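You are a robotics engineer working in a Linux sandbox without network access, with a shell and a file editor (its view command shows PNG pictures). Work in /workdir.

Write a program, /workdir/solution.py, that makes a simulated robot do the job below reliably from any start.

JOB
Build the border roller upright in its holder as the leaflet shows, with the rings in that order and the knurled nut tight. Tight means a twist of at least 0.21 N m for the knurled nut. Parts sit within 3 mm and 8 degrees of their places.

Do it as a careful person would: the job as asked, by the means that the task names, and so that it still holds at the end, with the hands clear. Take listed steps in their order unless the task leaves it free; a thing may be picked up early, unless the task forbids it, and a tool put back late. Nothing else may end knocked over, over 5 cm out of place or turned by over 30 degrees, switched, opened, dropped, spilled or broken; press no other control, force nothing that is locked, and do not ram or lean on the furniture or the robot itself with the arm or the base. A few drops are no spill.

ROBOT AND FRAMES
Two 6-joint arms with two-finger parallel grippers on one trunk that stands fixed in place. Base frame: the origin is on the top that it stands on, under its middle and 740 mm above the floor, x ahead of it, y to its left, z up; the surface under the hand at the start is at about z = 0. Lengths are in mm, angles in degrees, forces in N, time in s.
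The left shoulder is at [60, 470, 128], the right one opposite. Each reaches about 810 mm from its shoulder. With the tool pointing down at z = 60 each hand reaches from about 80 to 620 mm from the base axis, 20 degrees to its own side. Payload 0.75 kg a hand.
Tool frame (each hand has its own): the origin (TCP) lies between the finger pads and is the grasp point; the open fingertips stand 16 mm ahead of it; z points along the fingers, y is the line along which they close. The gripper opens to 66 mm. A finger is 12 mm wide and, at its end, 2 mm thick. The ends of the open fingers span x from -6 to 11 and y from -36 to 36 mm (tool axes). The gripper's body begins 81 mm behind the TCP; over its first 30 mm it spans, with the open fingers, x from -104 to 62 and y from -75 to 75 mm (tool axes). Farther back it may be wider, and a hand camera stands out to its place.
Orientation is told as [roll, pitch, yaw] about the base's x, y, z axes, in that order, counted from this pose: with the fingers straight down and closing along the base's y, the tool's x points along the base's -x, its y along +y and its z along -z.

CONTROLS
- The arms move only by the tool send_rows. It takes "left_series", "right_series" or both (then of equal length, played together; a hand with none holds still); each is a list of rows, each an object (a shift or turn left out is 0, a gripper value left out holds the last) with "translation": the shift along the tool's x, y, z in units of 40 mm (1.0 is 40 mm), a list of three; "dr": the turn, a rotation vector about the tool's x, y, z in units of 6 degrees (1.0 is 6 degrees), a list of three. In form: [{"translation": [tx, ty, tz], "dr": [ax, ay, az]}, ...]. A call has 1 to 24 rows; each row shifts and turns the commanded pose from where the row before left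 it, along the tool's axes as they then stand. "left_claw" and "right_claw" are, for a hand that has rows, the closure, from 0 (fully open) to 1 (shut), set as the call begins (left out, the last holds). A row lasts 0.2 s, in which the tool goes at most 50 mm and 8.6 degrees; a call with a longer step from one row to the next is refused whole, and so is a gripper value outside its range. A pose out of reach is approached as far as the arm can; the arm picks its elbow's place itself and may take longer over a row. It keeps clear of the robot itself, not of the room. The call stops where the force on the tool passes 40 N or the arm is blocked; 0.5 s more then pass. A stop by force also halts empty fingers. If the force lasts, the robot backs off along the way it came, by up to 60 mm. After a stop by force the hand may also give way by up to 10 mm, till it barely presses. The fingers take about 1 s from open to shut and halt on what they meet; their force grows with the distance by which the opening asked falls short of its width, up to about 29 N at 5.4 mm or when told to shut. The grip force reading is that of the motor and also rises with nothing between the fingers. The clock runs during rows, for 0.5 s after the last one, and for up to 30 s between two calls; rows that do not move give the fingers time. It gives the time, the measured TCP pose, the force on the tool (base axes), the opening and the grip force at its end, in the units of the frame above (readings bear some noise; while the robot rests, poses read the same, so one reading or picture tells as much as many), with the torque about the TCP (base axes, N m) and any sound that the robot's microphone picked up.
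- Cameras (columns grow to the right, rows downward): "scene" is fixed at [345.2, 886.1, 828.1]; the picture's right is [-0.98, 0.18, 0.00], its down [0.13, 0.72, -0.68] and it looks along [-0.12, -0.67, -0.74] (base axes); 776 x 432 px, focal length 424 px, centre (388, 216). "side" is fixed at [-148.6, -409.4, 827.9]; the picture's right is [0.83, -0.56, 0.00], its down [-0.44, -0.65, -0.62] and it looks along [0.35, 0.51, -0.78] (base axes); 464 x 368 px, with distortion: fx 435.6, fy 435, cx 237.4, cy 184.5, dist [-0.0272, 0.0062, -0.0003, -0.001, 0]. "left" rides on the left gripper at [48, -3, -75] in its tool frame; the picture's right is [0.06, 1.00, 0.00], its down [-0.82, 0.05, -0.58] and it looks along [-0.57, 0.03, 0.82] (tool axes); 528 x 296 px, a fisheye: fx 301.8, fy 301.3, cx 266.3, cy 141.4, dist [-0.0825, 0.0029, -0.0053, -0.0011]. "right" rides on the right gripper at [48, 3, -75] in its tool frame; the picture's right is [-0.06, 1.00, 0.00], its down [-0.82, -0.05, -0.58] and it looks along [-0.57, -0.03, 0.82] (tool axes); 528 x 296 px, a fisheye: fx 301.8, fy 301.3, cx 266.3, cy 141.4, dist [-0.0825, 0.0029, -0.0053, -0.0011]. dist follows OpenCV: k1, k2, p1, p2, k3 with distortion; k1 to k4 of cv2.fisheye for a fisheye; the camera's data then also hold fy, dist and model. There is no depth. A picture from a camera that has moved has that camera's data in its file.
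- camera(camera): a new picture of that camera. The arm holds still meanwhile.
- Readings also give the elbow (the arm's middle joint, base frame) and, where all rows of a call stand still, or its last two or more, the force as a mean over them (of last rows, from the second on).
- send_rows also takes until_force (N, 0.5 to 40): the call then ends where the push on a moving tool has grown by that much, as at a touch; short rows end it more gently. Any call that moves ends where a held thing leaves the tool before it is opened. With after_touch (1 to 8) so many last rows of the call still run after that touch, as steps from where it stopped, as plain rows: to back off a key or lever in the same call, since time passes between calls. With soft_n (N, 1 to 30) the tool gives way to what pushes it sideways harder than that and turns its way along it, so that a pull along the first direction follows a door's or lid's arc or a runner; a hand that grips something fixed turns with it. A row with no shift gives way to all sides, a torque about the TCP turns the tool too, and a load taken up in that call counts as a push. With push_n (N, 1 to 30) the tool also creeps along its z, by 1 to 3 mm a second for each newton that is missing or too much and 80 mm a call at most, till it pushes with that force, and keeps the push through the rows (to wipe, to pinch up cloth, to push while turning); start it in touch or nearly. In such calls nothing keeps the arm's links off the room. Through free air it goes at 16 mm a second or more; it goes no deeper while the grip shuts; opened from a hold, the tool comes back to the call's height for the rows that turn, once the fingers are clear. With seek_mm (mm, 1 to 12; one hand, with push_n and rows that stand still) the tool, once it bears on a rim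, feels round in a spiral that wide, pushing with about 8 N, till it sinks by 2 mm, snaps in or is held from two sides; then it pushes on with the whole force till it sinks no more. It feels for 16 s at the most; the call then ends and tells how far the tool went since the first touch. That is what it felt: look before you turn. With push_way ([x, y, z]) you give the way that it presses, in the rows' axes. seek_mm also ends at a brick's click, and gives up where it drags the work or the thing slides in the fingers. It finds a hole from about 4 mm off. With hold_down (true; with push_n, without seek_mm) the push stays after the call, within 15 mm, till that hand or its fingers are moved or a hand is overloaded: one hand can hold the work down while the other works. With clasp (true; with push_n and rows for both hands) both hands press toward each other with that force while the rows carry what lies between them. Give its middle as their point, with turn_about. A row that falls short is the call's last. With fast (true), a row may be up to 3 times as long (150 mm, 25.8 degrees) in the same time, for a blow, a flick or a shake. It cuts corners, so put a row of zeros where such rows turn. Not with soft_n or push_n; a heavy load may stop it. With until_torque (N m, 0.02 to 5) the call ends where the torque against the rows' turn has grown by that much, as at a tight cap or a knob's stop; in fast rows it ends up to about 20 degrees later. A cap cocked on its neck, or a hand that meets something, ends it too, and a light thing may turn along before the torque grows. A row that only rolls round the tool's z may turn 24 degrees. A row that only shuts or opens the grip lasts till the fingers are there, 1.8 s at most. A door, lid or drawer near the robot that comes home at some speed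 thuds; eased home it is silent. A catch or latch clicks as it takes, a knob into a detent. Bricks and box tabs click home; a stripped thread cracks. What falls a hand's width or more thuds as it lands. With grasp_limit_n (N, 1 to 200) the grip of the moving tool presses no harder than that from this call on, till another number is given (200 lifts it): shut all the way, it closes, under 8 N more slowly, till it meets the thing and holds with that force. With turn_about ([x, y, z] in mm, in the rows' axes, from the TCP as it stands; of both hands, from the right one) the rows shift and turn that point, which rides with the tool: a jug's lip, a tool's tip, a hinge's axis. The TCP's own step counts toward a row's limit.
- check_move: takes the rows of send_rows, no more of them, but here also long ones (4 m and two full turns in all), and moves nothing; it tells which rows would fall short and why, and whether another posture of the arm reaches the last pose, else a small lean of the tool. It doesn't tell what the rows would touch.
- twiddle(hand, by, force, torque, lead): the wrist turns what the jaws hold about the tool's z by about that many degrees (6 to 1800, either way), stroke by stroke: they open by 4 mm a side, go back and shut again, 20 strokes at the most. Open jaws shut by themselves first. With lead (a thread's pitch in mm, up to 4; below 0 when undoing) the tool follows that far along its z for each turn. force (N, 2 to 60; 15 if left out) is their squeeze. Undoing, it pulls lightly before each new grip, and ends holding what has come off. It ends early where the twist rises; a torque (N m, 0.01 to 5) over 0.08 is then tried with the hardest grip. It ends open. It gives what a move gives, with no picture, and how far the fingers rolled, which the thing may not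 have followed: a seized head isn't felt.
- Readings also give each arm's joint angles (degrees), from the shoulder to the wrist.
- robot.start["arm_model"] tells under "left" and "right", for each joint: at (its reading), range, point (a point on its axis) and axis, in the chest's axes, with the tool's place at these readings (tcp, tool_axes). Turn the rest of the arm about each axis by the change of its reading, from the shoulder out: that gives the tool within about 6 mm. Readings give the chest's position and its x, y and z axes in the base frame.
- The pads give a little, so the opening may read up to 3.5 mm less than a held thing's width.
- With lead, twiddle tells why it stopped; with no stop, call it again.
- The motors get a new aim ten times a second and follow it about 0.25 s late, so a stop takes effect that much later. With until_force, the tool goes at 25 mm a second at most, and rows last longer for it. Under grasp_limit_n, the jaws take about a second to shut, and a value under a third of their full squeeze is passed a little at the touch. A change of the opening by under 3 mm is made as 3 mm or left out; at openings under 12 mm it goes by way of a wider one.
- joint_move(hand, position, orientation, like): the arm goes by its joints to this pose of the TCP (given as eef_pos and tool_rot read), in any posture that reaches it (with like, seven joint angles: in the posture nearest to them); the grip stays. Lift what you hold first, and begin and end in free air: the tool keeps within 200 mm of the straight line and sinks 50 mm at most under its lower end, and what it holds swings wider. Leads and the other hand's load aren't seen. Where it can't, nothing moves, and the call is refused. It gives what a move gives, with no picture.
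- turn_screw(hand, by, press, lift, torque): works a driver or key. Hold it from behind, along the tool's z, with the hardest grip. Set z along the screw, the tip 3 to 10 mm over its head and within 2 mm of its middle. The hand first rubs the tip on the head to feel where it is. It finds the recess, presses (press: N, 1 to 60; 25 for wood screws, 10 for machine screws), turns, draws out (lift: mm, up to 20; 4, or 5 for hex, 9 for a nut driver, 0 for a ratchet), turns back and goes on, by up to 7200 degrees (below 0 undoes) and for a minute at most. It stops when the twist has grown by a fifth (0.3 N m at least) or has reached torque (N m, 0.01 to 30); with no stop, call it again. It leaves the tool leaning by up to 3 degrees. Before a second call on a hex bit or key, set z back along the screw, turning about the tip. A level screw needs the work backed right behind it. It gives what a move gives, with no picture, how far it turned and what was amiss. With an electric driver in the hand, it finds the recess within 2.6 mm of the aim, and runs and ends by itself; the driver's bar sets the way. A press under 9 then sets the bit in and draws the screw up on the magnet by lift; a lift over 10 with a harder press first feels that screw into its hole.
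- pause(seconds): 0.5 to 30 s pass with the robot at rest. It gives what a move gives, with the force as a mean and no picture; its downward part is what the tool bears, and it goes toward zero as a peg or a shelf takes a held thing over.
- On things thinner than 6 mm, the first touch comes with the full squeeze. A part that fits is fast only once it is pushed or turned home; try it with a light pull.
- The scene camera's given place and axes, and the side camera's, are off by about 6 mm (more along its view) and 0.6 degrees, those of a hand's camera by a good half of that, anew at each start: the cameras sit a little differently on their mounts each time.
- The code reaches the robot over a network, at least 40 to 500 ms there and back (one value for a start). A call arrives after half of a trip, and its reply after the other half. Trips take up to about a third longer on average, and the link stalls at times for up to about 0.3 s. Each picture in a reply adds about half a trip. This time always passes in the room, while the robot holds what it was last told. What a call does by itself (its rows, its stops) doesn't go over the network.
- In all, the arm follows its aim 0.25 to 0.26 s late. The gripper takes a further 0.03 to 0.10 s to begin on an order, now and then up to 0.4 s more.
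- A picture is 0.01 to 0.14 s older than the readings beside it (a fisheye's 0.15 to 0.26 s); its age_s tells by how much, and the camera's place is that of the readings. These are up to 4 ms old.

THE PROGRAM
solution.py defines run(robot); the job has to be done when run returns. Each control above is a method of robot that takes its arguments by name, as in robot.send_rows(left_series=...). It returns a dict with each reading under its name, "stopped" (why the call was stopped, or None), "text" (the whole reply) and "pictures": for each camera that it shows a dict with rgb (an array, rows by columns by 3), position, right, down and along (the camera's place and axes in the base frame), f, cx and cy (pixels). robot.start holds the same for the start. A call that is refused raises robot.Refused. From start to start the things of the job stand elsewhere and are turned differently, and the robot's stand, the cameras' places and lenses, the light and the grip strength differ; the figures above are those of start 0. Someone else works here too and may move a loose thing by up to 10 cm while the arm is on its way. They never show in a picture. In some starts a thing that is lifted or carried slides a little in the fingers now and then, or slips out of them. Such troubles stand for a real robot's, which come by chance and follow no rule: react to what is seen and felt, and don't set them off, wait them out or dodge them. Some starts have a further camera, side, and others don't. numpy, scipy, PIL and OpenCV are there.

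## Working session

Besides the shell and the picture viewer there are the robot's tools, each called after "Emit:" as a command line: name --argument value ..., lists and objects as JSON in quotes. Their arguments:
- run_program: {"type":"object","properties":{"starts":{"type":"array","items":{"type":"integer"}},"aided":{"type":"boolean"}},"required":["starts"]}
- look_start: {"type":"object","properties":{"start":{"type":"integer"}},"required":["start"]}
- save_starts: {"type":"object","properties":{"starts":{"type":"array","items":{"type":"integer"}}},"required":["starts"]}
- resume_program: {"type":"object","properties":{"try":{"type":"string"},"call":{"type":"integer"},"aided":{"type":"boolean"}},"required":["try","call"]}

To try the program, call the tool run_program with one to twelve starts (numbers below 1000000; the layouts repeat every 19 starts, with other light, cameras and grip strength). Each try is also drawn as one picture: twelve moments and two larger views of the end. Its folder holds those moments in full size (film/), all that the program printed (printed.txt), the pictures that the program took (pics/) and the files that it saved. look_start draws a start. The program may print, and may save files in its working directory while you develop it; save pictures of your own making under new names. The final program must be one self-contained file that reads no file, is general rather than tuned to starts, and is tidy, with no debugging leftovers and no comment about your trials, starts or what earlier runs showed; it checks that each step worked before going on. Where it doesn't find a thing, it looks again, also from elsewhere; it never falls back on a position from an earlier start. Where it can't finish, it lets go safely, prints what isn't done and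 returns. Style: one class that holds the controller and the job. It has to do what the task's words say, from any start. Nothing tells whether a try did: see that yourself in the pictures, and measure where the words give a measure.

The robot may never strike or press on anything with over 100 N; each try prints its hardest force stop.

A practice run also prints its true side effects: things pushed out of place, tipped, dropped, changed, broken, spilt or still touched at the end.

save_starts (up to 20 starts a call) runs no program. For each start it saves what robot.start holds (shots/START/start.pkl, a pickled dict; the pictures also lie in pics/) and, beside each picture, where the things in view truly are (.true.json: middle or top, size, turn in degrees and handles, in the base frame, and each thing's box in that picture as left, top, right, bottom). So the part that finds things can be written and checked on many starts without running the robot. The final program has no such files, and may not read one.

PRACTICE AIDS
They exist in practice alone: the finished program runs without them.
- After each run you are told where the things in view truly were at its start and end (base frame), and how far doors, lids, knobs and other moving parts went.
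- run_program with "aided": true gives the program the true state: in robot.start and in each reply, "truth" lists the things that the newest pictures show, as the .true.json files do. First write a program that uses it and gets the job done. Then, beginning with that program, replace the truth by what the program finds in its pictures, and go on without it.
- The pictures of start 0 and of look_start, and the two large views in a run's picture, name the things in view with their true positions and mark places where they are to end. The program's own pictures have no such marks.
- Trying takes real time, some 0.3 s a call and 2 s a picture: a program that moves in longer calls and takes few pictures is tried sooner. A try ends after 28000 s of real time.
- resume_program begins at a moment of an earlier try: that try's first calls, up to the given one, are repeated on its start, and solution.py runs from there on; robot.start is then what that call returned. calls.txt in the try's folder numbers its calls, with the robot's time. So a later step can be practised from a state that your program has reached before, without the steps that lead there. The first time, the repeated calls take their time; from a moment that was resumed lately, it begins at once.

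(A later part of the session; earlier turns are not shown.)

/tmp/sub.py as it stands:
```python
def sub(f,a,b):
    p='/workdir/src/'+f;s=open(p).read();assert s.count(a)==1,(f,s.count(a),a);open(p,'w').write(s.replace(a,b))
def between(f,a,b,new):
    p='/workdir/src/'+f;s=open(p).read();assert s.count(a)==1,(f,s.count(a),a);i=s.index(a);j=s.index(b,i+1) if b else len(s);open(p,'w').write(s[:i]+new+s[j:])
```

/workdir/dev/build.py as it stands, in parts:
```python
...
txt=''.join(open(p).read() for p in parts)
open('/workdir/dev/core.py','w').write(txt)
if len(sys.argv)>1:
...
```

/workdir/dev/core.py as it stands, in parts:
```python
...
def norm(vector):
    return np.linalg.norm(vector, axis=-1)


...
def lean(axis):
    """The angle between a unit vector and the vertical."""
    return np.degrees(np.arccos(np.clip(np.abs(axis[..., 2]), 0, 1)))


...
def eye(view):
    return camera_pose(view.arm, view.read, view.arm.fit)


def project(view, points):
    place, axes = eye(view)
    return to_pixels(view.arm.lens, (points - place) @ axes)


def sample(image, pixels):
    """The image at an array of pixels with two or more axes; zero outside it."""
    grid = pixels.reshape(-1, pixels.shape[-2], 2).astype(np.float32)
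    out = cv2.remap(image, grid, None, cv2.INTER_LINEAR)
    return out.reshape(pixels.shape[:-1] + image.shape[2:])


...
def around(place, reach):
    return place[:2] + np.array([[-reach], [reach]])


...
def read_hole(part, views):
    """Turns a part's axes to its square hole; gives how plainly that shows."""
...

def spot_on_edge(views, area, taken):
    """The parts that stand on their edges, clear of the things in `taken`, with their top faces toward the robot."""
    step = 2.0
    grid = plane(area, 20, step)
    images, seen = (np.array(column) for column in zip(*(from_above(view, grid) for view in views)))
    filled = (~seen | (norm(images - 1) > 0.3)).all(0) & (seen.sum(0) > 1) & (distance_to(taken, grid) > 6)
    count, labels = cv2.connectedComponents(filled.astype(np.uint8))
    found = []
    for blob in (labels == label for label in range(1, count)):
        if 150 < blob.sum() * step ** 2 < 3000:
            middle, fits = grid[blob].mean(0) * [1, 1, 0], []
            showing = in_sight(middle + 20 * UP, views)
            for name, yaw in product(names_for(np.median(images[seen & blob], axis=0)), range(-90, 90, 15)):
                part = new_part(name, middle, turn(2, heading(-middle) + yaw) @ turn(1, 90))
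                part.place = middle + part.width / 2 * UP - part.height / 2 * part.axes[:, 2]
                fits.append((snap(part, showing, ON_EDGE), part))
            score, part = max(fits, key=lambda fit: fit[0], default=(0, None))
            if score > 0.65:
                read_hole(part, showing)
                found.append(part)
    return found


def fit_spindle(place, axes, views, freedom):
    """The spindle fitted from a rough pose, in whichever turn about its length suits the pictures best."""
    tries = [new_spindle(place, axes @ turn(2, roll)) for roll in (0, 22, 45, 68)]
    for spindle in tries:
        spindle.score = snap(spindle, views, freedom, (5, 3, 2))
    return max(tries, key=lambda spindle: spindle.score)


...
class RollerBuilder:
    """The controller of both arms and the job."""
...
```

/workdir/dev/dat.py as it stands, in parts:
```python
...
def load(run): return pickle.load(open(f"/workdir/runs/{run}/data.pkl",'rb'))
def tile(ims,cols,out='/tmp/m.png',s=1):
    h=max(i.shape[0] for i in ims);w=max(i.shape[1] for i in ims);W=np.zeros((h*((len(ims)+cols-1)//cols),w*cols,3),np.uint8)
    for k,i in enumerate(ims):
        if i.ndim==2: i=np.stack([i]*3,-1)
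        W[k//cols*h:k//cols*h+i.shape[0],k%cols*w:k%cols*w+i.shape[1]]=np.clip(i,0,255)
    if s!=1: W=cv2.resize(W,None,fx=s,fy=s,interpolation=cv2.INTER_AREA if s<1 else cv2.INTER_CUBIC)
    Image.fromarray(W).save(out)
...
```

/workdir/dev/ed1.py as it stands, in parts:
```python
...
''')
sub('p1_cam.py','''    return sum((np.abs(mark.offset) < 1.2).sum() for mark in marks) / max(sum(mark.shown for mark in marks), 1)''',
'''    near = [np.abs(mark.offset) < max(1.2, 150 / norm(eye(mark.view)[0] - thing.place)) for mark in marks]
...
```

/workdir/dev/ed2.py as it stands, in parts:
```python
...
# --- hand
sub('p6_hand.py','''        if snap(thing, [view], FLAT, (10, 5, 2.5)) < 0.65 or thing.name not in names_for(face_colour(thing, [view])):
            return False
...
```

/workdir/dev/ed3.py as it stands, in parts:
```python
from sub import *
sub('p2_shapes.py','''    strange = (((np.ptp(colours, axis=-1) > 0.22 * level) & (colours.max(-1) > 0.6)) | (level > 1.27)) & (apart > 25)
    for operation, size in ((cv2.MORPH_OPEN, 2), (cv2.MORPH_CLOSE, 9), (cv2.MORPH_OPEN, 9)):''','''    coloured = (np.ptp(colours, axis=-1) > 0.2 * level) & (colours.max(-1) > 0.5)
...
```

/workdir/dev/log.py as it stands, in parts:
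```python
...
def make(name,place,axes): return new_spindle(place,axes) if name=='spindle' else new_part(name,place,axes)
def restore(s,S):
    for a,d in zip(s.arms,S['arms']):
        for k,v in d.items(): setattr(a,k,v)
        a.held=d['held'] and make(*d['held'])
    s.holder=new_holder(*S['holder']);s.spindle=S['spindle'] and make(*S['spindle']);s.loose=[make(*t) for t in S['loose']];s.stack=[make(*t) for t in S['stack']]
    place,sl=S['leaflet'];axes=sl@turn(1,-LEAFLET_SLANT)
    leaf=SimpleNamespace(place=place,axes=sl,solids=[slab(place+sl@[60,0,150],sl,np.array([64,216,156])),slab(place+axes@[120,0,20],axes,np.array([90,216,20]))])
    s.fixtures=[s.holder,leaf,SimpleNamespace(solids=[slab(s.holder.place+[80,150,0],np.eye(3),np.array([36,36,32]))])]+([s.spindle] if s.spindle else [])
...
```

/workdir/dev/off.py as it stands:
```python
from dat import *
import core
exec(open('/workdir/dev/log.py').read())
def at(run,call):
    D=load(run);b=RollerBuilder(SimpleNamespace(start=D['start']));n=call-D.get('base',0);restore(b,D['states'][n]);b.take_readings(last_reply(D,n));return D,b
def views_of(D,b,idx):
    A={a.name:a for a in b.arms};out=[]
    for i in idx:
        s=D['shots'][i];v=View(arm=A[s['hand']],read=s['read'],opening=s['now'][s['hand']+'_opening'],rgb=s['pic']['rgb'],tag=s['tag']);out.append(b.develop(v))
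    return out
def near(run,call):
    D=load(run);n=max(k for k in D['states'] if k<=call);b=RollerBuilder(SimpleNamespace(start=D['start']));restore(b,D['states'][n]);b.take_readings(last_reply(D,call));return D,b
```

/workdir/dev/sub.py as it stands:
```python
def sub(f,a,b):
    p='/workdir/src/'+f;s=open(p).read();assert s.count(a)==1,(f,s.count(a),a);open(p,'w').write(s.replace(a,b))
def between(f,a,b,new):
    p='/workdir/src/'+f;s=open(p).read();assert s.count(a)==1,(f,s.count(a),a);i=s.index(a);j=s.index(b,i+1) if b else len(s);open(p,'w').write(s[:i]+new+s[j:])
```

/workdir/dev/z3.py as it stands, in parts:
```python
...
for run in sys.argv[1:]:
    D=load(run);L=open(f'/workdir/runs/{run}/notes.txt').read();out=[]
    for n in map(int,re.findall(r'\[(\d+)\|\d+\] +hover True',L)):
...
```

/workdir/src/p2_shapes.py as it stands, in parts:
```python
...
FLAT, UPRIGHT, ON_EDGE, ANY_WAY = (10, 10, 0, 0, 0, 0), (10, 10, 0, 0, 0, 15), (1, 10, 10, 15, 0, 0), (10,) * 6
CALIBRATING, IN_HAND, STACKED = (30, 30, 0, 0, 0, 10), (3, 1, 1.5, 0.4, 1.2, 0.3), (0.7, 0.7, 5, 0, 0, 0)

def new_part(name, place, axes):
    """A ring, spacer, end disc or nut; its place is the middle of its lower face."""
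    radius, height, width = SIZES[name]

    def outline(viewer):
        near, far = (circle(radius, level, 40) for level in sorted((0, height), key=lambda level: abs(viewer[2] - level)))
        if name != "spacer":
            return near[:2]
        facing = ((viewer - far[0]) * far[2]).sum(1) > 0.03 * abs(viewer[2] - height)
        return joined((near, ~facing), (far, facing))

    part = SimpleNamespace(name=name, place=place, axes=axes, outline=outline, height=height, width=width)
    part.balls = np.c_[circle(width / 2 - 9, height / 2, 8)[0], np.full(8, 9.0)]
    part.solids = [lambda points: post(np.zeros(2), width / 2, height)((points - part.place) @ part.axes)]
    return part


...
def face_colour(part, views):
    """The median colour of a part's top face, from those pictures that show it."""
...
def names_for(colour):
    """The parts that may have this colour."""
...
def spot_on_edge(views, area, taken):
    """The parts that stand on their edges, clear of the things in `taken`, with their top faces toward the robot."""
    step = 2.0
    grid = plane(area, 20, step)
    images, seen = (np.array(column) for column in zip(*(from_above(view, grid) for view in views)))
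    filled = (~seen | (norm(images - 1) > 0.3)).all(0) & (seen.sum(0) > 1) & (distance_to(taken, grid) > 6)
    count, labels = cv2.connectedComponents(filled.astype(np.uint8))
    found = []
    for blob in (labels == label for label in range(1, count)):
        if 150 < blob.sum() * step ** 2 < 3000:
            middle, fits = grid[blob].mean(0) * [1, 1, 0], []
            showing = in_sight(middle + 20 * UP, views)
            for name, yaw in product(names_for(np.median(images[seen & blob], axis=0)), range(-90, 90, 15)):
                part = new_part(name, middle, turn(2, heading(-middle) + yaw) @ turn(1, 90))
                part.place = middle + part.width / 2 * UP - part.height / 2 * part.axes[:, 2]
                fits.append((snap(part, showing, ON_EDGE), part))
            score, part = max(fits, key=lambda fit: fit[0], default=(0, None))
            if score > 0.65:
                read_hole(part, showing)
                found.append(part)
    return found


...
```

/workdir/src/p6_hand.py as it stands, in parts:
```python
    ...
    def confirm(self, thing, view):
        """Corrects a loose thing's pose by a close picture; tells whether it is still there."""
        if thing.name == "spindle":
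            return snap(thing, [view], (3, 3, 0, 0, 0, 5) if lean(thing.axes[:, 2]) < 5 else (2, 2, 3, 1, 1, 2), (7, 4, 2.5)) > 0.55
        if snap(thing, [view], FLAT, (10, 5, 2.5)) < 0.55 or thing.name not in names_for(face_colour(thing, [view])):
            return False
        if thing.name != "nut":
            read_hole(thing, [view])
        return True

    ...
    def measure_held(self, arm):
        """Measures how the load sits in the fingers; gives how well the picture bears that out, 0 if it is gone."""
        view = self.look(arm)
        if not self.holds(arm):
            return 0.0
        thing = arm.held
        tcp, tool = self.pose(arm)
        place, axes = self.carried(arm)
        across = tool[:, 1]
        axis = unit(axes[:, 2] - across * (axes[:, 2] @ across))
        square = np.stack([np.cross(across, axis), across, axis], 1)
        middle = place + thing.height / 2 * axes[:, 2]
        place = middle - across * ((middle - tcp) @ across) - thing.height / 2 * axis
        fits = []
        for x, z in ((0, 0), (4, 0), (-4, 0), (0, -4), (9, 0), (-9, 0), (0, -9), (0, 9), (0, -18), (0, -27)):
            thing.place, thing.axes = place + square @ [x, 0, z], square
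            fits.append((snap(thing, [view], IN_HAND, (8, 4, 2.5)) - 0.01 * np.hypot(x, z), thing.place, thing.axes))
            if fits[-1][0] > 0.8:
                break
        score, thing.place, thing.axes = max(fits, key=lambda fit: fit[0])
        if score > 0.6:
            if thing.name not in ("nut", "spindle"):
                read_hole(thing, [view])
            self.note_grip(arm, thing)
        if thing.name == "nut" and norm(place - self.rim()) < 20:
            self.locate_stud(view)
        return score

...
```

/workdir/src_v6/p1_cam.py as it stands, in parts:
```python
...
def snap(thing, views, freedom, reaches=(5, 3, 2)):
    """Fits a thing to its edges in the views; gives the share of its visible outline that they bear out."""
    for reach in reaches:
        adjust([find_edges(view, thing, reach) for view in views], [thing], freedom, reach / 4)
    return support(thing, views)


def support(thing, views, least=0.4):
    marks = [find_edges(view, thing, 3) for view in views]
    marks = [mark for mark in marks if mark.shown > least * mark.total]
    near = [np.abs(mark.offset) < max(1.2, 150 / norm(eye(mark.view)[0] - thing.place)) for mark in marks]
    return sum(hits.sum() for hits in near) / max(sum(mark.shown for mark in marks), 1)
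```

```bash
cd /workdir; for s in 54 55 56 57 58 67; do echo "=== $s"; awk '/DROP/{p=1;n=0} /check_stack True/{if(p&&q)p=0} /=====/{q=p} p{ if($0~/DROP|truth|plan|confirm|FAILED|False|!!/ && n++<9) print}' runs/027_start$s/notes.txt | sed -E 's/ +/ /g' | cut -c1-170; grep tighten runs/027_start$s/notes.txt; done
```

```text
=== 54
[185|45] DROP edge end disc [104.8 262.6 25.5]
[198|49] truth ((end disc,[118. 244. 26.],90),(end disc,[ 290. -228. 5.],0)) (([ 287. -227.1 0. ],0.00))
[198|49] plan [ 287. -227.1 0. ] 1.62 0.5s right lean 10.00 relay None
[202|50] confirm True 1.00 [0.1 0.3 0. ] TRUE-EST [-0.9 -0.1 0. ] dyaw 0 tilt 0/0.0
[247|55] DROP edge blue ring [ 361.1 -123.9 25. ]
[262|59] truth ((dot ring,[ 357. -122. 25.],90)) (([ 361.6 -123.1 26.4],90.00))
[262|59] plan [ 361.6 -123.1 26.4] 11.15 2.5s left lean 50.09 relay None
[267|60] confirm True 0.82 [-0.2 -0.7 -1.5] TRUE-EST [-0.6 0.6 0.1] dyaw 0 tilt 90/90.0
[373|73] DROP block spacer [343. 182.3 32. ]
[387|77] truth ((spacer,[ 506. -160. 5.],0),(spacer,[346. 181. 37.],0),(spacer,[280. 50. 71.],0)) (([ 503.2 -158.8 0. ],0.00),([218. 146. 18.8],90.00),([342.5 181.6 32. ]
[387|77] plan [ 503.2 -158.8 0. ] 2.99 0.9s right lean 10.00 relay None
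[391|78] confirm True 1.00 [-0.2 0.4 0. ] TRUE-EST [-0.8 -0.5 0. ] dyaw 1 tilt 0/0.0
[902|154]   tighten (7,0.31)
=== 55
[223|49] DROP edge blue ring [201.6 127.5 25. ]
[236|53] truth ((dot ring,[201. 134. 25.],90)) (([208.8 141.5 25.3],90.00))
[236|53] plan [208.8 141.5 25.3] 7.27 0.4s right lean 60.13 relay None
[241|54] confirm True 0.68 [-0. 0. 1.] TRUE-EST [-0.8 -0.6 -1.3] dyaw -0 tilt 90/90.0
[551|92] DROP edge nut [ 399.7 -200. 15.5]
[564|96] truth ((knurled nut,[ 394. -207. 16.],90)) (([ 397.7 -214.5 18.6],90.00))
[564|96] plan [ 397.7 -214.5 18.6] inf 2.7s
[579|100] truth ((knurled nut,[ 394. -207. 16.],90)) (([ 397.7 -214.5 18.6],90.00),([321.4 72.8 14.5],90.00))
[579|100] plan [ 397.7 -214.5 18.6] inf 3.2s
[594|104] truth ((knurled nut,[ 394. -207. 16.],90)) (([ 397.7 -214.5 18.6],90.00),([321.4 72.8 14.5],90.00))
[609|108] truth ((knurled nut,[ 394. -207. 16.],90)) (([ 397.7 -214.5 18.6],90.00),([321.4 72.8 14.5],90.00))
[624|112] truth ((knurled nut,[ 394. -207. 16.],90)) (([ 397.7 -214.5 18.6],90.00),([321.4 72.8 14.5],90.00))
[639|116] truth ((knurled nut,[ 394. -207. 16.],90)) (([ 397.7 -214.5 18.6],90.00),([321.4 72.8 14.5],90.00))
=== 56
[286|59] DROP edge red ring [404.9 -80.7 25. ]
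[299|63] truth ((diamond ring,[409. -91. 25.],90)) (([404.7 -96.9 25.1],90.00))
[299|63] plan [404.7 -96.9 25.1] inf 0.4s
[313|67] truth ((diamond ring,[409. -91. 25.],90)) (([404.7 -96.9 25.1],90.00))
[326|71] truth ((diamond ring,[409. -91. 25.],90)) (([404.7 -96.9 25.1],90.00))
[341|75] truth ((diamond ring,[409. -91. 25.],90)) (([404.7 -96.9 25.1],90.00))
[355|79] truth ((diamond ring,[409. -91. 25.],90)) (([404.7 -96.9 25.1],90.00))
[370|83] truth ((diamond ring,[409. -91. 25.],90)) (([404.7 -96.9 25.1],90.00))
[385|87] truth ((diamond ring,[409. -91. 25.],90)) (([404.7 -96.9 25.1],90.00))
=== 57
[234|53] DROP edge spacer [166.8 247.1 19. ]
[249|57] truth ((spacer,[514. -47. 5.],0),(spacer,[160. 249. 19.],90),(spacer,[178. 589. 5.],0)) (([181.5 586.3 0. ],0.00),([514.1 -52.8 0. ],0.00),([166.3 248.2 19.4],90
[249|57] plan [181.5 586.3 0. ] 1.71 0.6s left lean 10.00 relay None
[252|58] confirm True 0.97 [0.3 0.7 0. ] TRUE-EST [-2.6 -1.6 0. ] dyaw -1 tilt 0/0.0
[302|63] DROP edge red ring [313.4 -28. 25. ]
[315|67] truth ((diamond ring,[321. -30. 25.],90)) (([323.8 -40.9 25.5],90.00))
[315|67] plan [323.8 -40.9 25.5] 10.49 2.7s left lean 63.39 relay None
[320|68] confirm True 0.78 [ 0.4 0.2 -0.3] TRUE-EST [ 1. -0.2 -0.1] dyaw -0 tilt 90/90.0
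[322|68] !! send_rows None left hand out of reach, approached as far as the arm can: row 12 (row 12: joint 4 at its end (1 is at the shoulder); short by 4.0 mm and 3.0 de
[352|72] truth ((diamond ring,[331. -44. 25.],90)) (([336.3 -52.6 25.3],90.00))
[352|72] pick False
[352|72] plan [336.3 -52.6 25.3] 6.72 0.4s left lean 60.47 relay None
[357|73] confirm True 0.55 [ 0.6 0.7 -0.3] TRUE-EST [ 1.4 -0.8 0. ] dyaw 0 tilt 90/90.0
[814|121]   tighten (7,0.31)
=== 58
[744|110]   tighten (7,0.32)
=== 67
[189|45] DROP edge end disc [ 133.4 -177.3 25.5]
[205|49] truth ((end disc,[ 461. -341. 5.],0),(end disc,[ 142. -175. 26.],90)) (([ 459.2 -336.8 0. ],0.00),([ 136.6 -177.4 25.8],90.00))
[205|49] plan [ 459.2 -336.8 0. ] 1.27 0.5s right lean 10.00 relay None
[209|50] confirm True 1.00 [ 0.6 -0.8 0. ] TRUE-EST [-2.5 -0.6 0. ] dyaw -0 tilt 0/0.0
[419|75] DROP edge spacer [ 298.1 -139.3 19. ]
[432|79] truth ((spacer,[ 294. -149. 19.],90),(spacer,[330. -1. 97.],0),(spacer,[330. -1. 71.],0)) (([ 293.4 -151.3 18.5],90.00))
[432|79] plan [ 293.4 -151.3 18.5] 14.60 3.3s left lean 43.86 relay [190. 0. 0.]
[437|80] confirm True 0.82 [ 0.7 0.3 -0.8] TRUE-EST [-1.9 0.2 1.3] dyaw -2 tilt 90/90.0
[447|81] set_down False
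[458|81] plan [190. 40. 0.] 3.01 0.5s left lean 0.00 relay None
[462|82] confirm True 1.00 [-0.2 1.1 0. ] TRUE-EST [0.5 1.7 0. ] dyaw -0 tilt 180/0.0
[516|87] DROP block green ring [395. 160.6 32. ]
[530|91] truth ((cross ring,[400. 156. 40.],0)) (([395.4 159.7 32. ],0.00))
[530|91] plan [395.4 159.7 32. ] 3.93 0.4s left lean 10.00 relay None
[534|92] confirm True 0.84 [-0.8 -0.2 0. ] TRUE-EST [ 1.7 -0.7 0. ] dyaw 1 tilt 0/0.0
[886|107]   tighten (7,0.40)
```

```bash
cd /workdir/dev; cat > x9.py <<'EOF'
from off import *
import re,core
src=open('/workdir/dev/core.py').read()
i=src.index('def spot_on_edge');j=src.index('def fit_spindle')
exec(src[i:j].replace('if score > 0.65:\n                read_hole(part, showing)','if score > 0.5:\n                part.score=score;part.hole=read_hole(part, showing);part.n=len(showing)'))
for run in sorted(glob.glob('/workdir/runs/02[467]_start*')):
    run=run.split('/')[-1];seen=0
    for l in open(f'/workdir/runs/{run}/notes.txt'):
        m=re.match(r'\[(\d+)\|(\d+)\] +search \[(.*?)\]',l)
        if m and seen<8:
            seen+=1
            call,k=int(m[1]),int(m[2]);place=np.array(m[3].split(),float)
            try: D,b=near(run,call)
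            except Exception as e: continue
            V=views_of(D,b,range(k-4,k));nxt=D['shots'][min(k,len(D['shots'])-1)]['things']
            taken=[make(*t) for t in nxt if lean(t[2][:,2])<45 or t[0]=='spindle']+b.fixtures+b.stack
            T=[t for t in D['shots'][k-1]['truth'] or [] if abs(t['tilt']-90)<5 and t['name']!='spindle']
            for p in spot_on_edge(V,around(place,190),taken):
                real=any(norm(t['centre']-p.place)<25 for t in T)
                print(run[:3],run[9:],call,p.name,'%.2f %.3f'%(p.score,p.hole),p.n,p.place.round(),'REAL' if real else '')
EOF
python3 x9.py | awk '{k=$2" "$4" "$5; print}' | column -c 200 | head -60
```

```text
bash: column: command not found
```

```bash
cd /workdir/dev; python3 x9.py > /tmp/x9.txt; wc -l /tmp/x9.txt; grep REAL /tmp/x9.txt | cut -c1-70; echo; grep -v REAL /tmp/x9.txt | awk '{for(i=1;i<=NF;i++) if($i ~ /^[01]\.[0-9][0-9]$/){ if($i>0.6) print; break}}' | cut -c1-70
```

```text
256 /tmp/x9.txt
026 53 479 yellow ring 0.53 0.012 2 [341. 270.  24.] REAL
026 53 507 spacer 0.68 0.202 2 [370. 275.  19.] REAL
027 54 198 spacer 0.52 0.183 4 [120. 256.  16.] REAL
027 54 262 blue ring 0.94 0.028 4 [ 362. -123.   26.] REAL
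027 54 522 spacer 0.64 0.020 4 [125. 241.  19.] REAL
027 54 522 end disc 0.60 0.024 4 [124. 255.  26.] REAL
027 54 567 end disc 0.51 0.017 4 [133. 247.  23.] REAL
027 55 236 blue ring 0.95 0.014 4 [209. 142.  25.] REAL
027 55 564 nut 0.79 0.056 4 [ 398. -215.   18.] REAL
027 55 579 nut 0.83 0.158 4 [ 399. -217.   15.] REAL
027 55 594 nut 0.88 0.133 4 [ 399. -217.   15.] REAL
027 55 609 nut 0.88 0.156 2 [ 398. -216.   21.] REAL
027 56 299 red ring 0.87 0.061 4 [405. -97.  25.] REAL
027 56 313 red ring 0.87 0.127 4 [405. -97.  25.] REAL
027 56 326 end disc 0.54 0.002 3 [411. -77.  24.] REAL
027 57 249 spacer 0.94 0.002 4 [166. 248.  19.] REAL
027 57 315 red ring 0.92 0.071 4 [324. -41.  25.] REAL
027 57 352 red ring 0.87 0.052 4 [336. -53.  25.] REAL
027 57 391 red ring 0.84 0.045 4 [349. -30.  25.] REAL
027 57 421 red ring 0.61 0.145 4 [355. -31.  26.] REAL
027 57 436 red ring 0.96 0.059 2 [349. -30.  24.] REAL
027 57 473 red ring 0.91 0.078 4 [385. -43.  25.] REAL
027 67 205 end disc 0.85 0.073 4 [ 137. -177.   26.] REAL
027 67 432 spacer 0.59 0.016 3 [ 165. -175.   19.] REAL
027 67 432 spacer 0.93 0.003 4 [ 293. -151.   18.] REAL

024 38 376 nut 0.62 0.415 3 [ 340. -125.   19.] 
024 38 376 nut 0.62 0.017 2 [693.  60.  16.] 
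024 40 479 end disc 0.75 0.237 2 [31. 41. 26.] 
024 40 507 nut 0.64 0.008 4 [570. 525.  16.] 
024 40 507 nut 0.61 0.058 3 [589. 541.  19.] 
024 40 507 nut 0.68 0.170 2 [613. 518.  17.] 
024 41 165 nut 0.64 0.103 3 [412. 111.  16.] 
024 41 165 nut 0.71 0.027 3 [419. 276.  13.] 
024 41 376 end disc 0.71 0.015 4 [284.  88.  25.] 
024 41 376 nut 0.63 0.028 4 [413.  21.  15.] 
024 44 353 nut 0.68 0.130 2 [301. -70.  15.] 
024 44 353 end disc 0.62 0.024 3 [368.  37.  26.] 
024 44 353 end disc 0.62 0.168 2 [533.  18.  25.] 
024 44 353 nut 0.69 0.055 2 [573. 237.  14.] 
024 44 367 nut 0.68 0.079 2 [288.  58.  16.] 
026 48 200 nut 0.62 0.370 2 [ 299. -262.   16.] 
026 48 200 spacer 0.64 0.004 2 [377.  22.  19.] 
026 48 251 spacer 0.61 0.060 2 [190. 196.  20.] 
026 49 223 spacer 0.64 0.079 2 [120. 207.  17.] 
026 49 223 nut 0.66 0.109 2 [142.  34.  17.] 
026 49 223 spacer 0.69 0.025 2 [282.   9.  18.] 
026 49 407 end disc 0.71 0.001 4 [235. 169.  26.] 
026 49 407 spacer 0.65 0.000 4 [263. 348.  16.] 
026 49 436 spacer 0.75 0.006 4 [305. 302.  17.] 
026 49 451 spacer 0.61 0.003 2 [271. 261.  19.] 
026 49 493 nut 0.62 0.028 2 [576. 499.  15.] 
026 49 493 end disc 0.71 0.021 2 [583. 685.  26.] 
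026 49 493 nut 0.71 0.058 2 [609. 513.  18.] 
026 49 493 nut 0.61 0.022 2 [614. 572.  16.] 
026 50 184 end disc 0.62 0.028 2 [417.   4.  25.] 
026 50 199 nut 0.65 0.013 2 [495.  42.  13.] 
026 50 214 nut 0.65 0.030 3 [ 346. -169.   20.] 
026 50 227 spacer 0.64 0.029 3 [437. -41.  16.] 
026 50 242 red ring 0.61 0.242 2 [ 298. -204.   25.] 
026 50 242 nut 0.69 0.192 2 [ 356. -179.   13.] 
026 50 242 spacer 0.65 0.072 2 [ 375. -161.   18.] 
026 50 257 spacer 0.69 0.036 3 [123. -38.  17.] 
026 50 257 nut 0.68 0.009 2 [234. -57.  17.] 
026 50 289 end disc 0.62 0.143 3 [257. -74.  27.] 
026 50 289 blue ring 0.61 0.222 2 [339.  43.  25.] 
026 51 224 spacer 0.70 0.032 3 [362. 533.  17.] 
026 51 378 end disc 0.62 0.219 2 [553. 136.  28.] 
026 51 378 spacer 0.76 0.000 2 [631. 450.  19.] 
026 51 462 spacer 0.62 0.053 2 [13. 52. 21.] 
026 51 462 spacer 0.62 0.008 3 [380. 232.  18.] 
026 51 476 spacer 0.62 0.228 2 [404.  84.  19.] 
026 51 476 nut 0.63 0.019 3 [559. -19.  17.] 
026 51 506 nut 0.70 0.026 3 [ 364. -213.   20.] 
026 52 270 end disc 0.70 0.003 2 [318. -83.  25.] 
026 52 270 nut 0.63 0.108 3 [ 346. -372.   15.] 
026 52 386 spacer 0.66 0.032 2 [ 307. -108.   19.] 
026 53 196 green ring 0.68 0.048 2 [206. 138.  24.] 
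026 53 196 end disc 0.61 0.016 2 [247. -10.  25.] 
026 53 257 nut 0.68 0.130 2 [448. 179.  15.] 
026 53 257 end disc 0.89 0.008 2 [469. 201.  25.] 
026 53 465 nut 0.74 0.030 2 [270. -94.  15.] 
026 53 465 nut 0.64 0.148 2 [427. -21.  16.] 
026 53 494 nut 0.67 0.108 2 [ 330. -286.   16.] 
026 53 507 spacer 0.61 0.005 2 [283.  70.  18.] 
026 53 507 spacer 0.65 0.010 2 [356. 198.  19.] 
027 54 198 spacer 0.78 0.072 3 [218. 146.  19.] 
027 54 522 nut 0.85 0.064 2 [328.  12.  14.] 
027 54 537 spacer 0.62 0.001 3 [321.  68.  20.] 
027 54 552 end disc 0.76 0.026 2 [325.  56.  26.] 
027 54 567 nut 0.63 0.066 3 [291.  -9.  17.] 
027 54 582 end disc 0.61 0.039 2 [265. -13.  26.] 
027 54 582 end disc 0.63 0.001 3 [322.  66.  26.] 
027 54 582 spacer 0.65 0.000 3 [354. 166.  20.] 
027 54 582 end disc 0.65 0.042 4 [497. 189.  24.] 
027 55 564 spacer 0.62 0.119 2 [370. -45.  20.] 
027 55 579 end disc 0.66 0.076 2 [303.  54.  26.] 
027 55 579 spacer 0.63 0.131 3 [371. -31.  18.] 
027 55 579 nut 0.76 0.120 2 [321.  73.  14.] 
027 55 579 spacer 0.62 0.002 2 [ 585. -250.   19.] 
027 55 594 yellow ring 0.61 0.078 2 [308.  66.  26.] 
027 56 299 spacer 0.72 0.042 2 [ 271. -140.   19.] 
027 56 313 spacer 0.66 0.234 2 [328.   2.  19.] 
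027 56 313 spacer 0.62 0.052 2 [ 270. -149.   19.] 
027 56 341 spacer 0.64 0.029 2 [336. -20.  18.] 
027 56 355 spacer 0.65 0.086 3 [ 270. -152.   16.] 
027 56 370 nut 0.64 0.067 2 [179. -68.  16.] 
027 56 385 spacer 0.62 0.028 4 [ 248. -164.   17.] 
027 57 391 spacer 0.66 0.018 2 [506. -51.  18.] 
027 58 276 nut 0.71 0.038 3 [ 258. -136.   17.] 
027 58 276 spacer 0.61 0.142 2 [ 334. -197.   18.] 
027 58 276 spacer 0.65 0.050 2 [478.  88.  18.] 
027 58 294 end disc 0.86 0.007 2 [233.  96.  25.] 
027 58 294 nut 0.68 0.103 2 [ 334. -222.   16.] 
027 58 294 spacer 0.65 0.014 3 [364. 117.  18.] 
027 58 294 nut 0.61 0.063 2 [479.  98.  14.] 
027 58 335 nut 0.61 0.045 3 [ 243. -143.   19.] 
```

```bash
cd /workdir/dev; cat > /tmp/e.py <<'EOF'
import sys;sys.path.insert(0,'/workdir/dev')
from sub import *
sub('p2_shapes.py','(seen.sum(0) > 1)','(seen.sum(0) > 2)')
sub('p2_shapes.py','''            if score > 0.65:
                read_hole''','''            if score > 0.79:
                read_hole''')
EOF
python3 /tmp/e.py; cd ..; for s in 54 57 58 67; do echo "== $s"; sed -n '/start_nut True/,$p' runs/027_start$s/notes.txt | grep -E "start_nut|regrip|stroke|settle|!!|height" | sed -E 's/ +/ /g; s/^\[[0-9|]+\] //' | tr '\n' ';' | sed 's/regrip /\nR /g' | cut -c1-200; echo; done; grep -E "FAILED|False|!!" runs/027_start5[48]/notes.txt | grep -v "stops so far" | cut -c1-200 | head -20
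```

```text
== 54
start_nut True [ 0.3 0.9 -6.1];stroke (0.03,False);settle 1 [0.3 0.1 0.8];
R True [ 0.8 -0.2 175.3] 30.60 32.40;stroke (0.05,False);settle 1 [-0.5 0.1 0.7];
R True [ 0.9 -0.6 174.6] 30.90 32.90;stroke (0.02,False);settle 1 [ 0.1 -0.1 1. ];settle 1 [-0.3 -0.5 -0.5];
R True [ 0.6 -0.7 172.8] 30.90 33.10;stroke (0.03,False);settle 1 [0.2 0.2 1.9];settle 1 [ 0.6 -0.1 -0.1];
R True [ 0.8 -0. 172.1] 30.60 33.00;stroke (0.04,False);settle 1 [ 0.3 0.1 -0.1];
R True [ 0.8 -0.5 175.2] 30.60 32.90;stroke (0.04,False);settle 1 [-0.2 -1. -0.5];
R True [ 0.6 -1.4 173.8] 30.70 32.50;stroke (0.02,False);settle 1 [ 0.3 -0.2 0.6];
R True [ 0.6 0.4 175.4] 30.20 32.90;stroke (0.31,False);height_over_stack -0.48 views 1 TRUE-EST [-1.2 0.2 0.5] dyaw -28 tilt 0/0.0;

== 57
start_nut True [ 0.1 0. -5.9];stroke (0.05,False);settle 1 [ 0.2 -0.6 -1.4];
R True [ 0.9 0. 173.2] 30.30 32.80;stroke (0.01,False);settle 2 [-0.2 -0.7 -1.2];
R True [ 1.5 0.5 172.8] 30.60 32.70;stroke (0.02,False);settle 1 [ 0.4 0.3 -2.1];
R True [ 1.1 0. 173.9] 30.60 32.90;stroke (0.03,False);settle 1 [0.5 0.5 1.5];
R True [ 1.7 0.8 175.5] 30.60 33.60;stroke (0.02,False);settle 1 [-0.7 0.7 0.8];
R True [ -1.1 2. 176. ] 30.90 32.80;stroke (0.04,False);settle 1 [-0.6 0.2 -0.2];
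R True [ 1. 0.4 174.3] 30.90 33.20;stroke (0.04,False);settle 1 [ 0.6 0.4 -0.7];
R True [ 1.1 1.1 174.3] 30.60 32.80;stroke (0.31,False);height_over_stack 1.55 views 1 TRUE-EST [-0. -0.4 -1.5] dyaw -30 tilt 0/0.0;

== 58
start_nut True [-0.5 -0.4 -4.8];stroke (0.01,False);settle 0 [-0.6 -0.4 1.8];
R True [ -1.8 -0.6 176. ] 30.40 33.10;stroke (0.04,False);settle 1 [ 0.5 -0.8 -0.4];
R True [ -1.1 -0.3 174.7] 30.40 33.50;stroke (0.01,False);settle 1 [-0.1 0.5 -0.2];
R True [ -1. 0. 174.3] 30.80 32.60;stroke (0.03,False);settle 2 [-0.5 -0.4 1.8];
R True [ -0.8 -0.5 174.8] 30.40 33.40;stroke (0.03,False);settle 1 [ 0.5 0.3 -1.4];
R True [ -0.8 0.5 173.6] 30.80 32.70;stroke (0.04,False);settle 1 [-0.8 0.8 -0.6];
R True [ -1.4 0.3 173.8] 31.10 33.00;stroke (0.06,False);settle 1 [ 0.5 -0.3 0.2];
R True [ -0.4 -0. 175.1] 30.80 32.90;stroke (0.32,False);height_over_stack -0.62 views 1 TRUE-EST [1.8 0.1 0.6] dyaw 22 tilt 0/0.0;

== 67
start_nut True [-0. 0.2 -6.7];stroke (0.07,False);settle 5 [0.9 0.6 0.8];settle 1 [ 0.3 -0.1 -0.4];settle 2 [ 0.3 -0.4 0.9];
R True [ -0.9 -2.4 176.3] 30.80 25.00;stroke (0.06,False);settle 2 [ 0.1 -0.8 -1.2];
R True [ -0.2 -1.8 174.7] 30.80 25.00;stroke (0.04,False);settle 1 [ 0.7 -0.7 -1.4];
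R True [ -0.6 -0.7 172.4] 30.50 24.50;stroke (0.05,False);settle 1 [ 1. -0.4 1. ];settle 2 [-0.2 0.6 0.1];
R True [ -1.3 -0.5 172.1] 30.80 25.50;stroke (0.07,False);settle 1 [-0.2 -0. -1.8];
R True [ -1. -1.7 176.6] 31.10 24.90;stroke (0.02,False);settle 3 [ 0.1 -0.1 0.3];
R True [ -0. -1.1 177. ] 30.80 25.10;stroke (0.06,False);settle 1 [ 0.8 -0.1 -1.1];
R True [ -0.7 -1.2 173.4] 30.80 24.90;stroke (0.27,True);settle 1 [0. 0.3 0.8];settle 4 [-1.1 -0.4 -0.6];
R True [ -2.3 -1.9 173.4] 31.10 24.80;stroke (0.40,False);height_over_stack 1.44 views 1 TRUE-EST [-0.3 0.6 -2.4] dyaw -25 tilt 0/0.0;

runs/027_start54/notes.txt:[585|114]   confirm False 0.30 [-0.   0.2  3.3] TRUE-EST [-216.  -136.8   17.9] dyaw -9 tilt 0/90.0
runs/027_start54/notes.txt:[599|118]  pick False
runs/027_start54/notes.txt:[686|140]     !! send_rows stopped in row 12 (left hand): the held thing left the tool; the commanded pose is now the measured one heard: thud / stopped in row 12 (left hand
runs/027_start54/notes.txt:[687|140]    travel FAILED left [ 88.1 -11.5 110.9 -12.9 101.7 142.5] [ 52.7   1.9 104.7  33.2  45.  124.5]
runs/027_start54/notes.txt:[687|140]   hover False [ 88.1 -11.5 110.9 -12.9 101.7 142.5]
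runs/027_start54/notes.txt:[704|144]   check_stack False
runs/027_start54/notes.txt:[704|144]  thread False
runs/027_start54/notes.txt:[790|154]    stroke (0.03,False)
runs/027_start54/notes.txt:[803|154]    stroke (0.05,False)
runs/027_start54/notes.txt:[816|154]    stroke (0.02,False)
runs/027_start54/notes.txt:[833|154]    stroke (0.03,False)
runs/027_start54/notes.txt:[850|154]    stroke (0.04,False)
runs/027_start54/notes.txt:[863|154]    stroke (0.04,False)
runs/027_start54/notes.txt:[876|154]    stroke (0.02,False)
runs/027_start54/notes.txt:[902|154]    stroke (0.31,False)
runs/027_start58/notes.txt:[263|59]  confirm False 0.03 [-4.8 -1.1  0. ] TRUE-EST [ 43.  -53.8   0. ] dyaw -1 tilt 0/0.0
runs/027_start58/notes.txt:[276|63] pick False
runs/027_start58/notes.txt:[280|64]   confirm False 0.53 [-4.4 -3.2  0. ] TRUE-EST [4. 3. 0.] dyaw 1 tilt 0/0.0
runs/027_start58/notes.txt:[294|68]  pick False
runs/027_start58/notes.txt:[308|71]   hover False [ 66.2  46.6  24.6   2.5 101.4 -11.8]
```

```bash
cd /workdir; awk -F'[][|]' '$2>=255 && $2<=375' runs/027_start58/notes.txt | grep -v truth | sed -E 's/ +/ /g' | cut -c1-190
```

```text
[259|58] height_over_stack -1.28 views 1 TRUE-EST [-1. -0.2 1.3] dyaw -1 tilt 0/0.0
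[259|58] check_stack True
[259|58] thread True
[263|59] confirm False 0.03 [-4.8 -1.1 0. ] TRUE-EST [ 43. -53.8 0. ] dyaw -1 tilt 0/0.0
[276|63] search [377.1 0.5 0. ] (spacer,spacer,green ring,nut,yellow ring,end disc,red ring,nut)
[276|63] pick False
[276|63] ===== red ring
[276|63] plan [415.7 -54.3 0. ] 1.70 0.6s right lean 10.00 relay None
[280|64] confirm False 0.53 [-4.4 -3.2 0. ] TRUE-EST [4. 3. 0.] dyaw 1 tilt 0/0.0
[294|68] search [415.7 -54.3 0. ] (spacer,spacer,green ring,nut,red ring,yellow ring,end disc,end disc,nut,spacer)
[294|68] pick False
[294|68] plan [412.3 -57.1 0. ] 1.85 0.4s right lean 10.00 relay None
[297|69] confirm True 0.97 [ 0.1 -3.9 0. ] TRUE-EST [3. 6.6 0. ] dyaw 1 tilt 0/0.0
[299|69] settle 0 [-1.3 0.2 -0.6]
[300|69] lower 1 z 20.66 [ 1.2 -1.3 0.6] F [ 0.2 -0.7 4.1]
[305|70] measure_held True 0.93 47.90 moved [-0.7 -3.5 0.1] tilt [-14. -1.1 -89.4] TRUE-EST [2.6 7.2 0.4] dyaw 1 tilt 0/1.7
[305|70] pick True
[308|71] measure_held True 0.97 47.90 moved [-0.1 -0.2 2.8] tilt [-0. -0.4 0.8] TRUE-EST [0.6 1.9 1.5] dyaw 1 tilt 2/0.4
[308|71] hover False [ 66.2 46.6 24.6 2.5 101.4 -11.8]
[308|71] thread False
[311|71] lower 1 z 20.65 [ 0.4 0.2 -0.3] F [-0.3 2. 4.6]
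[315|71] set_down True
[315|71] empty_hand None
[315|71] plan [150. -80. 0.] 0.24 0.7s left lean 0.00 relay None
[320|72] confirm False 0.50 [ 4.3 -0.5 0. ] TRUE-EST [2.1 3.1 0. ] dyaw 1 tilt 0/0.0
[335|76] search [150. -80. 0.] (spacer,spacer,green ring,nut,yellow ring,end disc,end disc,nut,spacer,red ring)
[335|76] pick False
[335|76] plan [153.2 -77.3 0. ] 0.24 0.9s left lean 0.00 relay None
[340|77] confirm True 0.93 [ 3.7 -0.1 0. ] TRUE-EST [-0.5 -0. 0. ] dyaw -0 tilt 0/0.0
[342|77] settle 0 [-0.6 0.4 -1.1]
[343|77] lower 1 z 20.00 [ 0.1 -0.7 0.3] F [ 0.3 -1.6 3.4]
[348|78] measure_held True 0.87 47.20 moved [0.4 0.1 2.6] tilt [-1.7 -1.1 89.5] TRUE-EST [-0.2 0.3 2.6] dyaw -0 tilt 1/2.6
[348|78] pick True
[351|79] measure_held True 0.93 47.20 moved [ 0.3 -0.2 -0.1] tilt [-0.1 -2.8 0.2] TRUE-EST [ 2.3 -0.8 0.8] dyaw -0 tilt 2/2.5
[352|79] settle 0 [-0. 0.2 -1. ]
[352|79] hover True [ 63.2 27. 58.6 -2.8 98.2 -36.5]
[353|79] lower 1 z 175.87 [ 0.4 -0.8 -0.6] F [ 0.9 -2.6 5.1]
[355|79] lower 2 z 161.87 [-1.2 -0.6 0.5] F [ 6.4 -12.3 2.8]
[356|79] lower 1 z 151.87 [-0.7 -1. 0. ] F [ 2.2 -3.6 6.6]
[356|79] lowest_reach 76.00
[358|79] lower 2 z 93.87 [ 0.1 -0.4 0.5] F [ 1.3 -0.9 10.3]
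[364|80] height_over_stack 1.02 views 1 TRUE-EST [ 0.1 -0.5 -1. ] dyaw 0 tilt 0/0.0
[364|80] check_stack True
[364|80] thread True
[364|80] ===== spacer
[364|80] plan [316.3 348.7 0. ] 2.22 0.7s left lean 0.00 relay None
[368|81] confirm True 1.00 [-0.3 0.2 0. ] TRUE-EST [ 1.4 -0.4 0. ] dyaw -1 tilt 0/0.0
[370|81] settle 0 [ 0.1 -1. -0.5]
[371|81] lower 1 z 17.50 [1.2 0.5 0.1] F [-0.8 0.3 9.4]
```

```bash
cd /workdir/dev; cat > /tmp/e.py <<'EOF'
import sys;sys.path.insert(0,'/workdir/dev')
from sub import *
sub('p1_cam.py','''def support(thing''','''def snap_near(thing, views, freedom, slides):
    """Like `snap`, but from one slide along the thing's own axes after another, till one fits well."""
    place, axes, fits = thing.place, thing.axes, []
    for slide in slides:
        thing.place, thing.axes = place + axes @ slide, axes
        fits.append((snap(thing, views, freedom, (8, 4, 2.5)) - 0.01 * norm(slide), thing.place, thing.axes))
        if fits[-1][0] > 0.8:
            break
    score, thing.place, thing.axes = max(fits, key=lambda fit: fit[0])
    return score


def support(thing''')
between('p6_hand.py','''        square = np.stack([np.cross''','''        if score > 0.6:''','''        middle = place + thing.height / 2 * axes[:, 2]
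        thing.place = middle - across * ((middle - tcp) @ across) - thing.height / 2 * axis
        thing.axes = np.stack([np.cross(across, axis), across, axis], 1)
        score = snap_near(thing, [view], IN_HAND, SLIDES_IN_HAND)
''')
sub('p6_hand.py','''if snap(thing, [view], FLAT, (10, 5, 2.5)) < 0.55 or thing.name not in names_for(face_colour(thing, [view])):
            return False''','''if snap_near(thing, [view], FLAT, SLIDES_ON_TABLE) < 0.55 or thing.name not in names_for(face_colour(thing, [view])):
            return False''')
sub('p2_shapes.py','''

def new_part(name''','''SLIDES_ON_TABLE = [(0, 0, 0), (4, 0, 0), (-4, 0, 0), (0, 4, 0), (0, -4, 0)]
SLIDES_IN_HAND = [(0, 0, 0), (4, 0, 0), (-4, 0, 0), (0, 0, -4), (9, 0, 0), (-9, 0, 0), (0, 0, -9), (0, 0, 9), (0, 0, -18)]


def new_part(name''')
EOF
python3 /tmp/e.py; python3 build.py; cat > x10.py <<'EOF'
from off import *
import re,copy
n=0;lo=0
for run in sorted(glob.glob('/workdir/runs/02[467]_start*')):
    run=run.split('/')[-1];D=load(run);place=None
    for l in open(f'/workdir/runs/{run}/notes.txt'):
        m=re.match(r'\[(\d+)\|(\d+)\] +plan \[(.*?)\]',l)
        if m: place=np.array(m[3].split(),float)
        m=re.match(r'\[(\d+)\|(\d+)\] +confirm (\w+) (\S+)',l)
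        if m and place is not None:
            call,k=int(m[1]),int(m[2]);S=D['shots'][k-1];t=min(S['things'],key=lambda t:norm(t[1]-place))
            if t[0]=='spindle' or norm(t[1]-place)>1: continue
            n+=1
            if float(m[4])>0.85 and n%6: continue
            b=RollerBuilder(SimpleNamespace(start=D['start']));restore(b,D['states'][max(q for q in D['states'] if q<=call)]);v=views_of(D,b,[k-1])[0]
            A,B=make(*t),make(*t);sa=snap(A,[v],FLAT,(10,5,2.5));sb=snap_near(B,[v],FLAT,SLIDES_ON_TABLE)
            if sa<0.75 or sb<0.75 or norm(A.place-B.place)>0.7: print(run[:3],run[9:],call,t[0],'%.2f %.2f'%(sa,sb),'%.1f %.1f'%(norm(A.place-t[1]),norm(B.place-t[1])),'%.1f'%norm(A.place-B.place))
print(n)
EOF
python3 x10.py
```

```text
1717 lines
024 38 333 yellow ring 0.62 0.65 1.7 1.8 0.0
024 38 361 spacer 0.03 0.11 8.4 7.4 5.0
024 41 362 yellow ring 0.03 0.03 2.9 2.9 0.0
026 48 237 blue ring 0.05 0.11 6.6 8.7 7.3
026 48 526 nut 0.57 0.83 1.6 0.8 2.3
026 52 202 blue ring 0.55 0.55 0.1 0.1 0.0
027 54 267 blue ring 0.72 0.78 1.7 1.7 0.1
027 54 585 end disc 0.30 0.34 3.3 8.3 5.8
027 54 738 nut 0.57 0.81 0.6 1.8 2.3
027 55 919 nut 0.33 0.34 2.3 2.3 0.6
027 55 1007 nut 0.20 0.23 2.2 2.2 0.0
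027 57 320 red ring 0.72 0.70 0.6 0.6 0.0
027 57 357 red ring 0.65 0.65 0.9 0.9 0.0
027 57 440 red ring 0.62 0.62 0.8 0.8 0.0
027 57 477 red ring 0.62 0.66 0.8 1.2 0.4
027 57 507 spacer 0.60 0.60 0.6 0.6 0.0
027 58 167 end disc 0.68 0.64 5.7 5.8 0.0
027 58 280 red ring 0.53 0.91 5.5 6.8 1.5
027 58 320 red ring 0.50 0.86 4.3 6.1 2.6
027 67 588 nut 0.57 0.95 1.9 0.6 2.4
234
```

Emit:
look_start --start 7771

```text
clock: 0.0
left_eef_pos: [298.7, 188.5, 282.6]
left_tool_rot: [0.6, 0.6, -0.1]
left_ft_force: [0.3, -1.0, 0.0]
left_torque: [-0.01, 0.04, 0.0]
left_opening: 65.9
left_gripper_force: 0.1
left_joint angles: [49.6, 3.5, 0.0, 75.2, 0.1, 102.1, 49.5]
left_elbow: [109.9, 411.0, 424.0]
right_eef_pos: [275.0, -86.5, 262.3]
right_tool_rot: [-0.8, 0.5, 0.3]
right_ft_force: [1.5, 0.6, -0.1]
right_torque: [-0.01, 0.01, 0.03]
right_opening: 65.9
right_gripper_force: 0.1
right_joint angles: [60.7, 18.2, 0.0, 58.8, 0.1, 103.9, 60.4]
right_elbow: [134.1, -339.1, 394.1]
chest position: [-0.1, 0.0, 128.1]
chest axes: [[1.0, 0.0004, 0.0], [-0.0004, 1.0, 0.0], [0.0, 0.0, 1.0]]
pictures: runs/028_start7771/pics/000_scene.png, runs/028_start7771/pics/000_right.png, runs/028_start7771/pics/000_left.png, runs/028_start7771/pics/000_side.png
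```

View /workdir/runs/028_start7771/pics/000_scene.png

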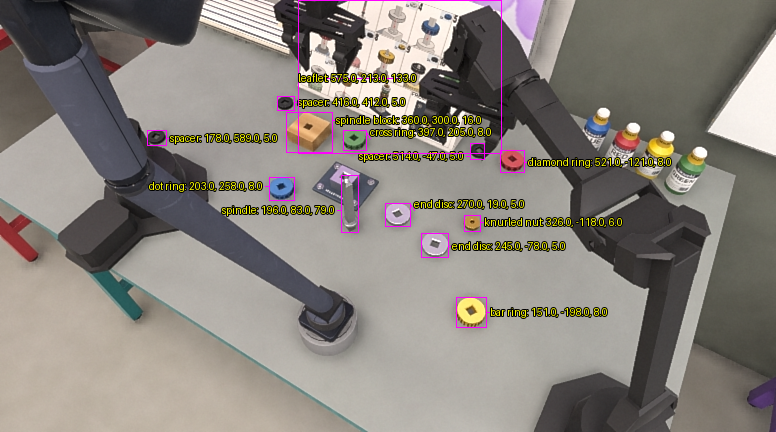

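```bash
cd /workdir/dev; cat > x11.py <<'EOF'
from off import *
ims=[]
for run in sorted(glob.glob('/workdir/runs/02[467]_start*'))[:20]:
    run=run.split('/')[-1];D=load(run);n=min(D['states']);b=RollerBuilder(SimpleNamespace(start=D['start']));restore(b,D['states'][n]);L=b.fixtures[1]
    V=views_of(D,b,range(30))
    u,w=np.meshgrid(np.linspace(210,-210,480),np.linspace(300,0,340));G=L.place+np.stack([0*u,u,w],-1)@L.axes.T
    best=max(V,key=lambda v:(sample(v.clear,project(v,G[::10,::10]))>0.99).mean()/norm(eye(v)[0]-G[170,240])**0.7)
    ims.append(sample(best.rgb,project(best,G)))
tile(ims,5,s=0.8)
EOF
python3 x11.py
```

```text
(no output)
```

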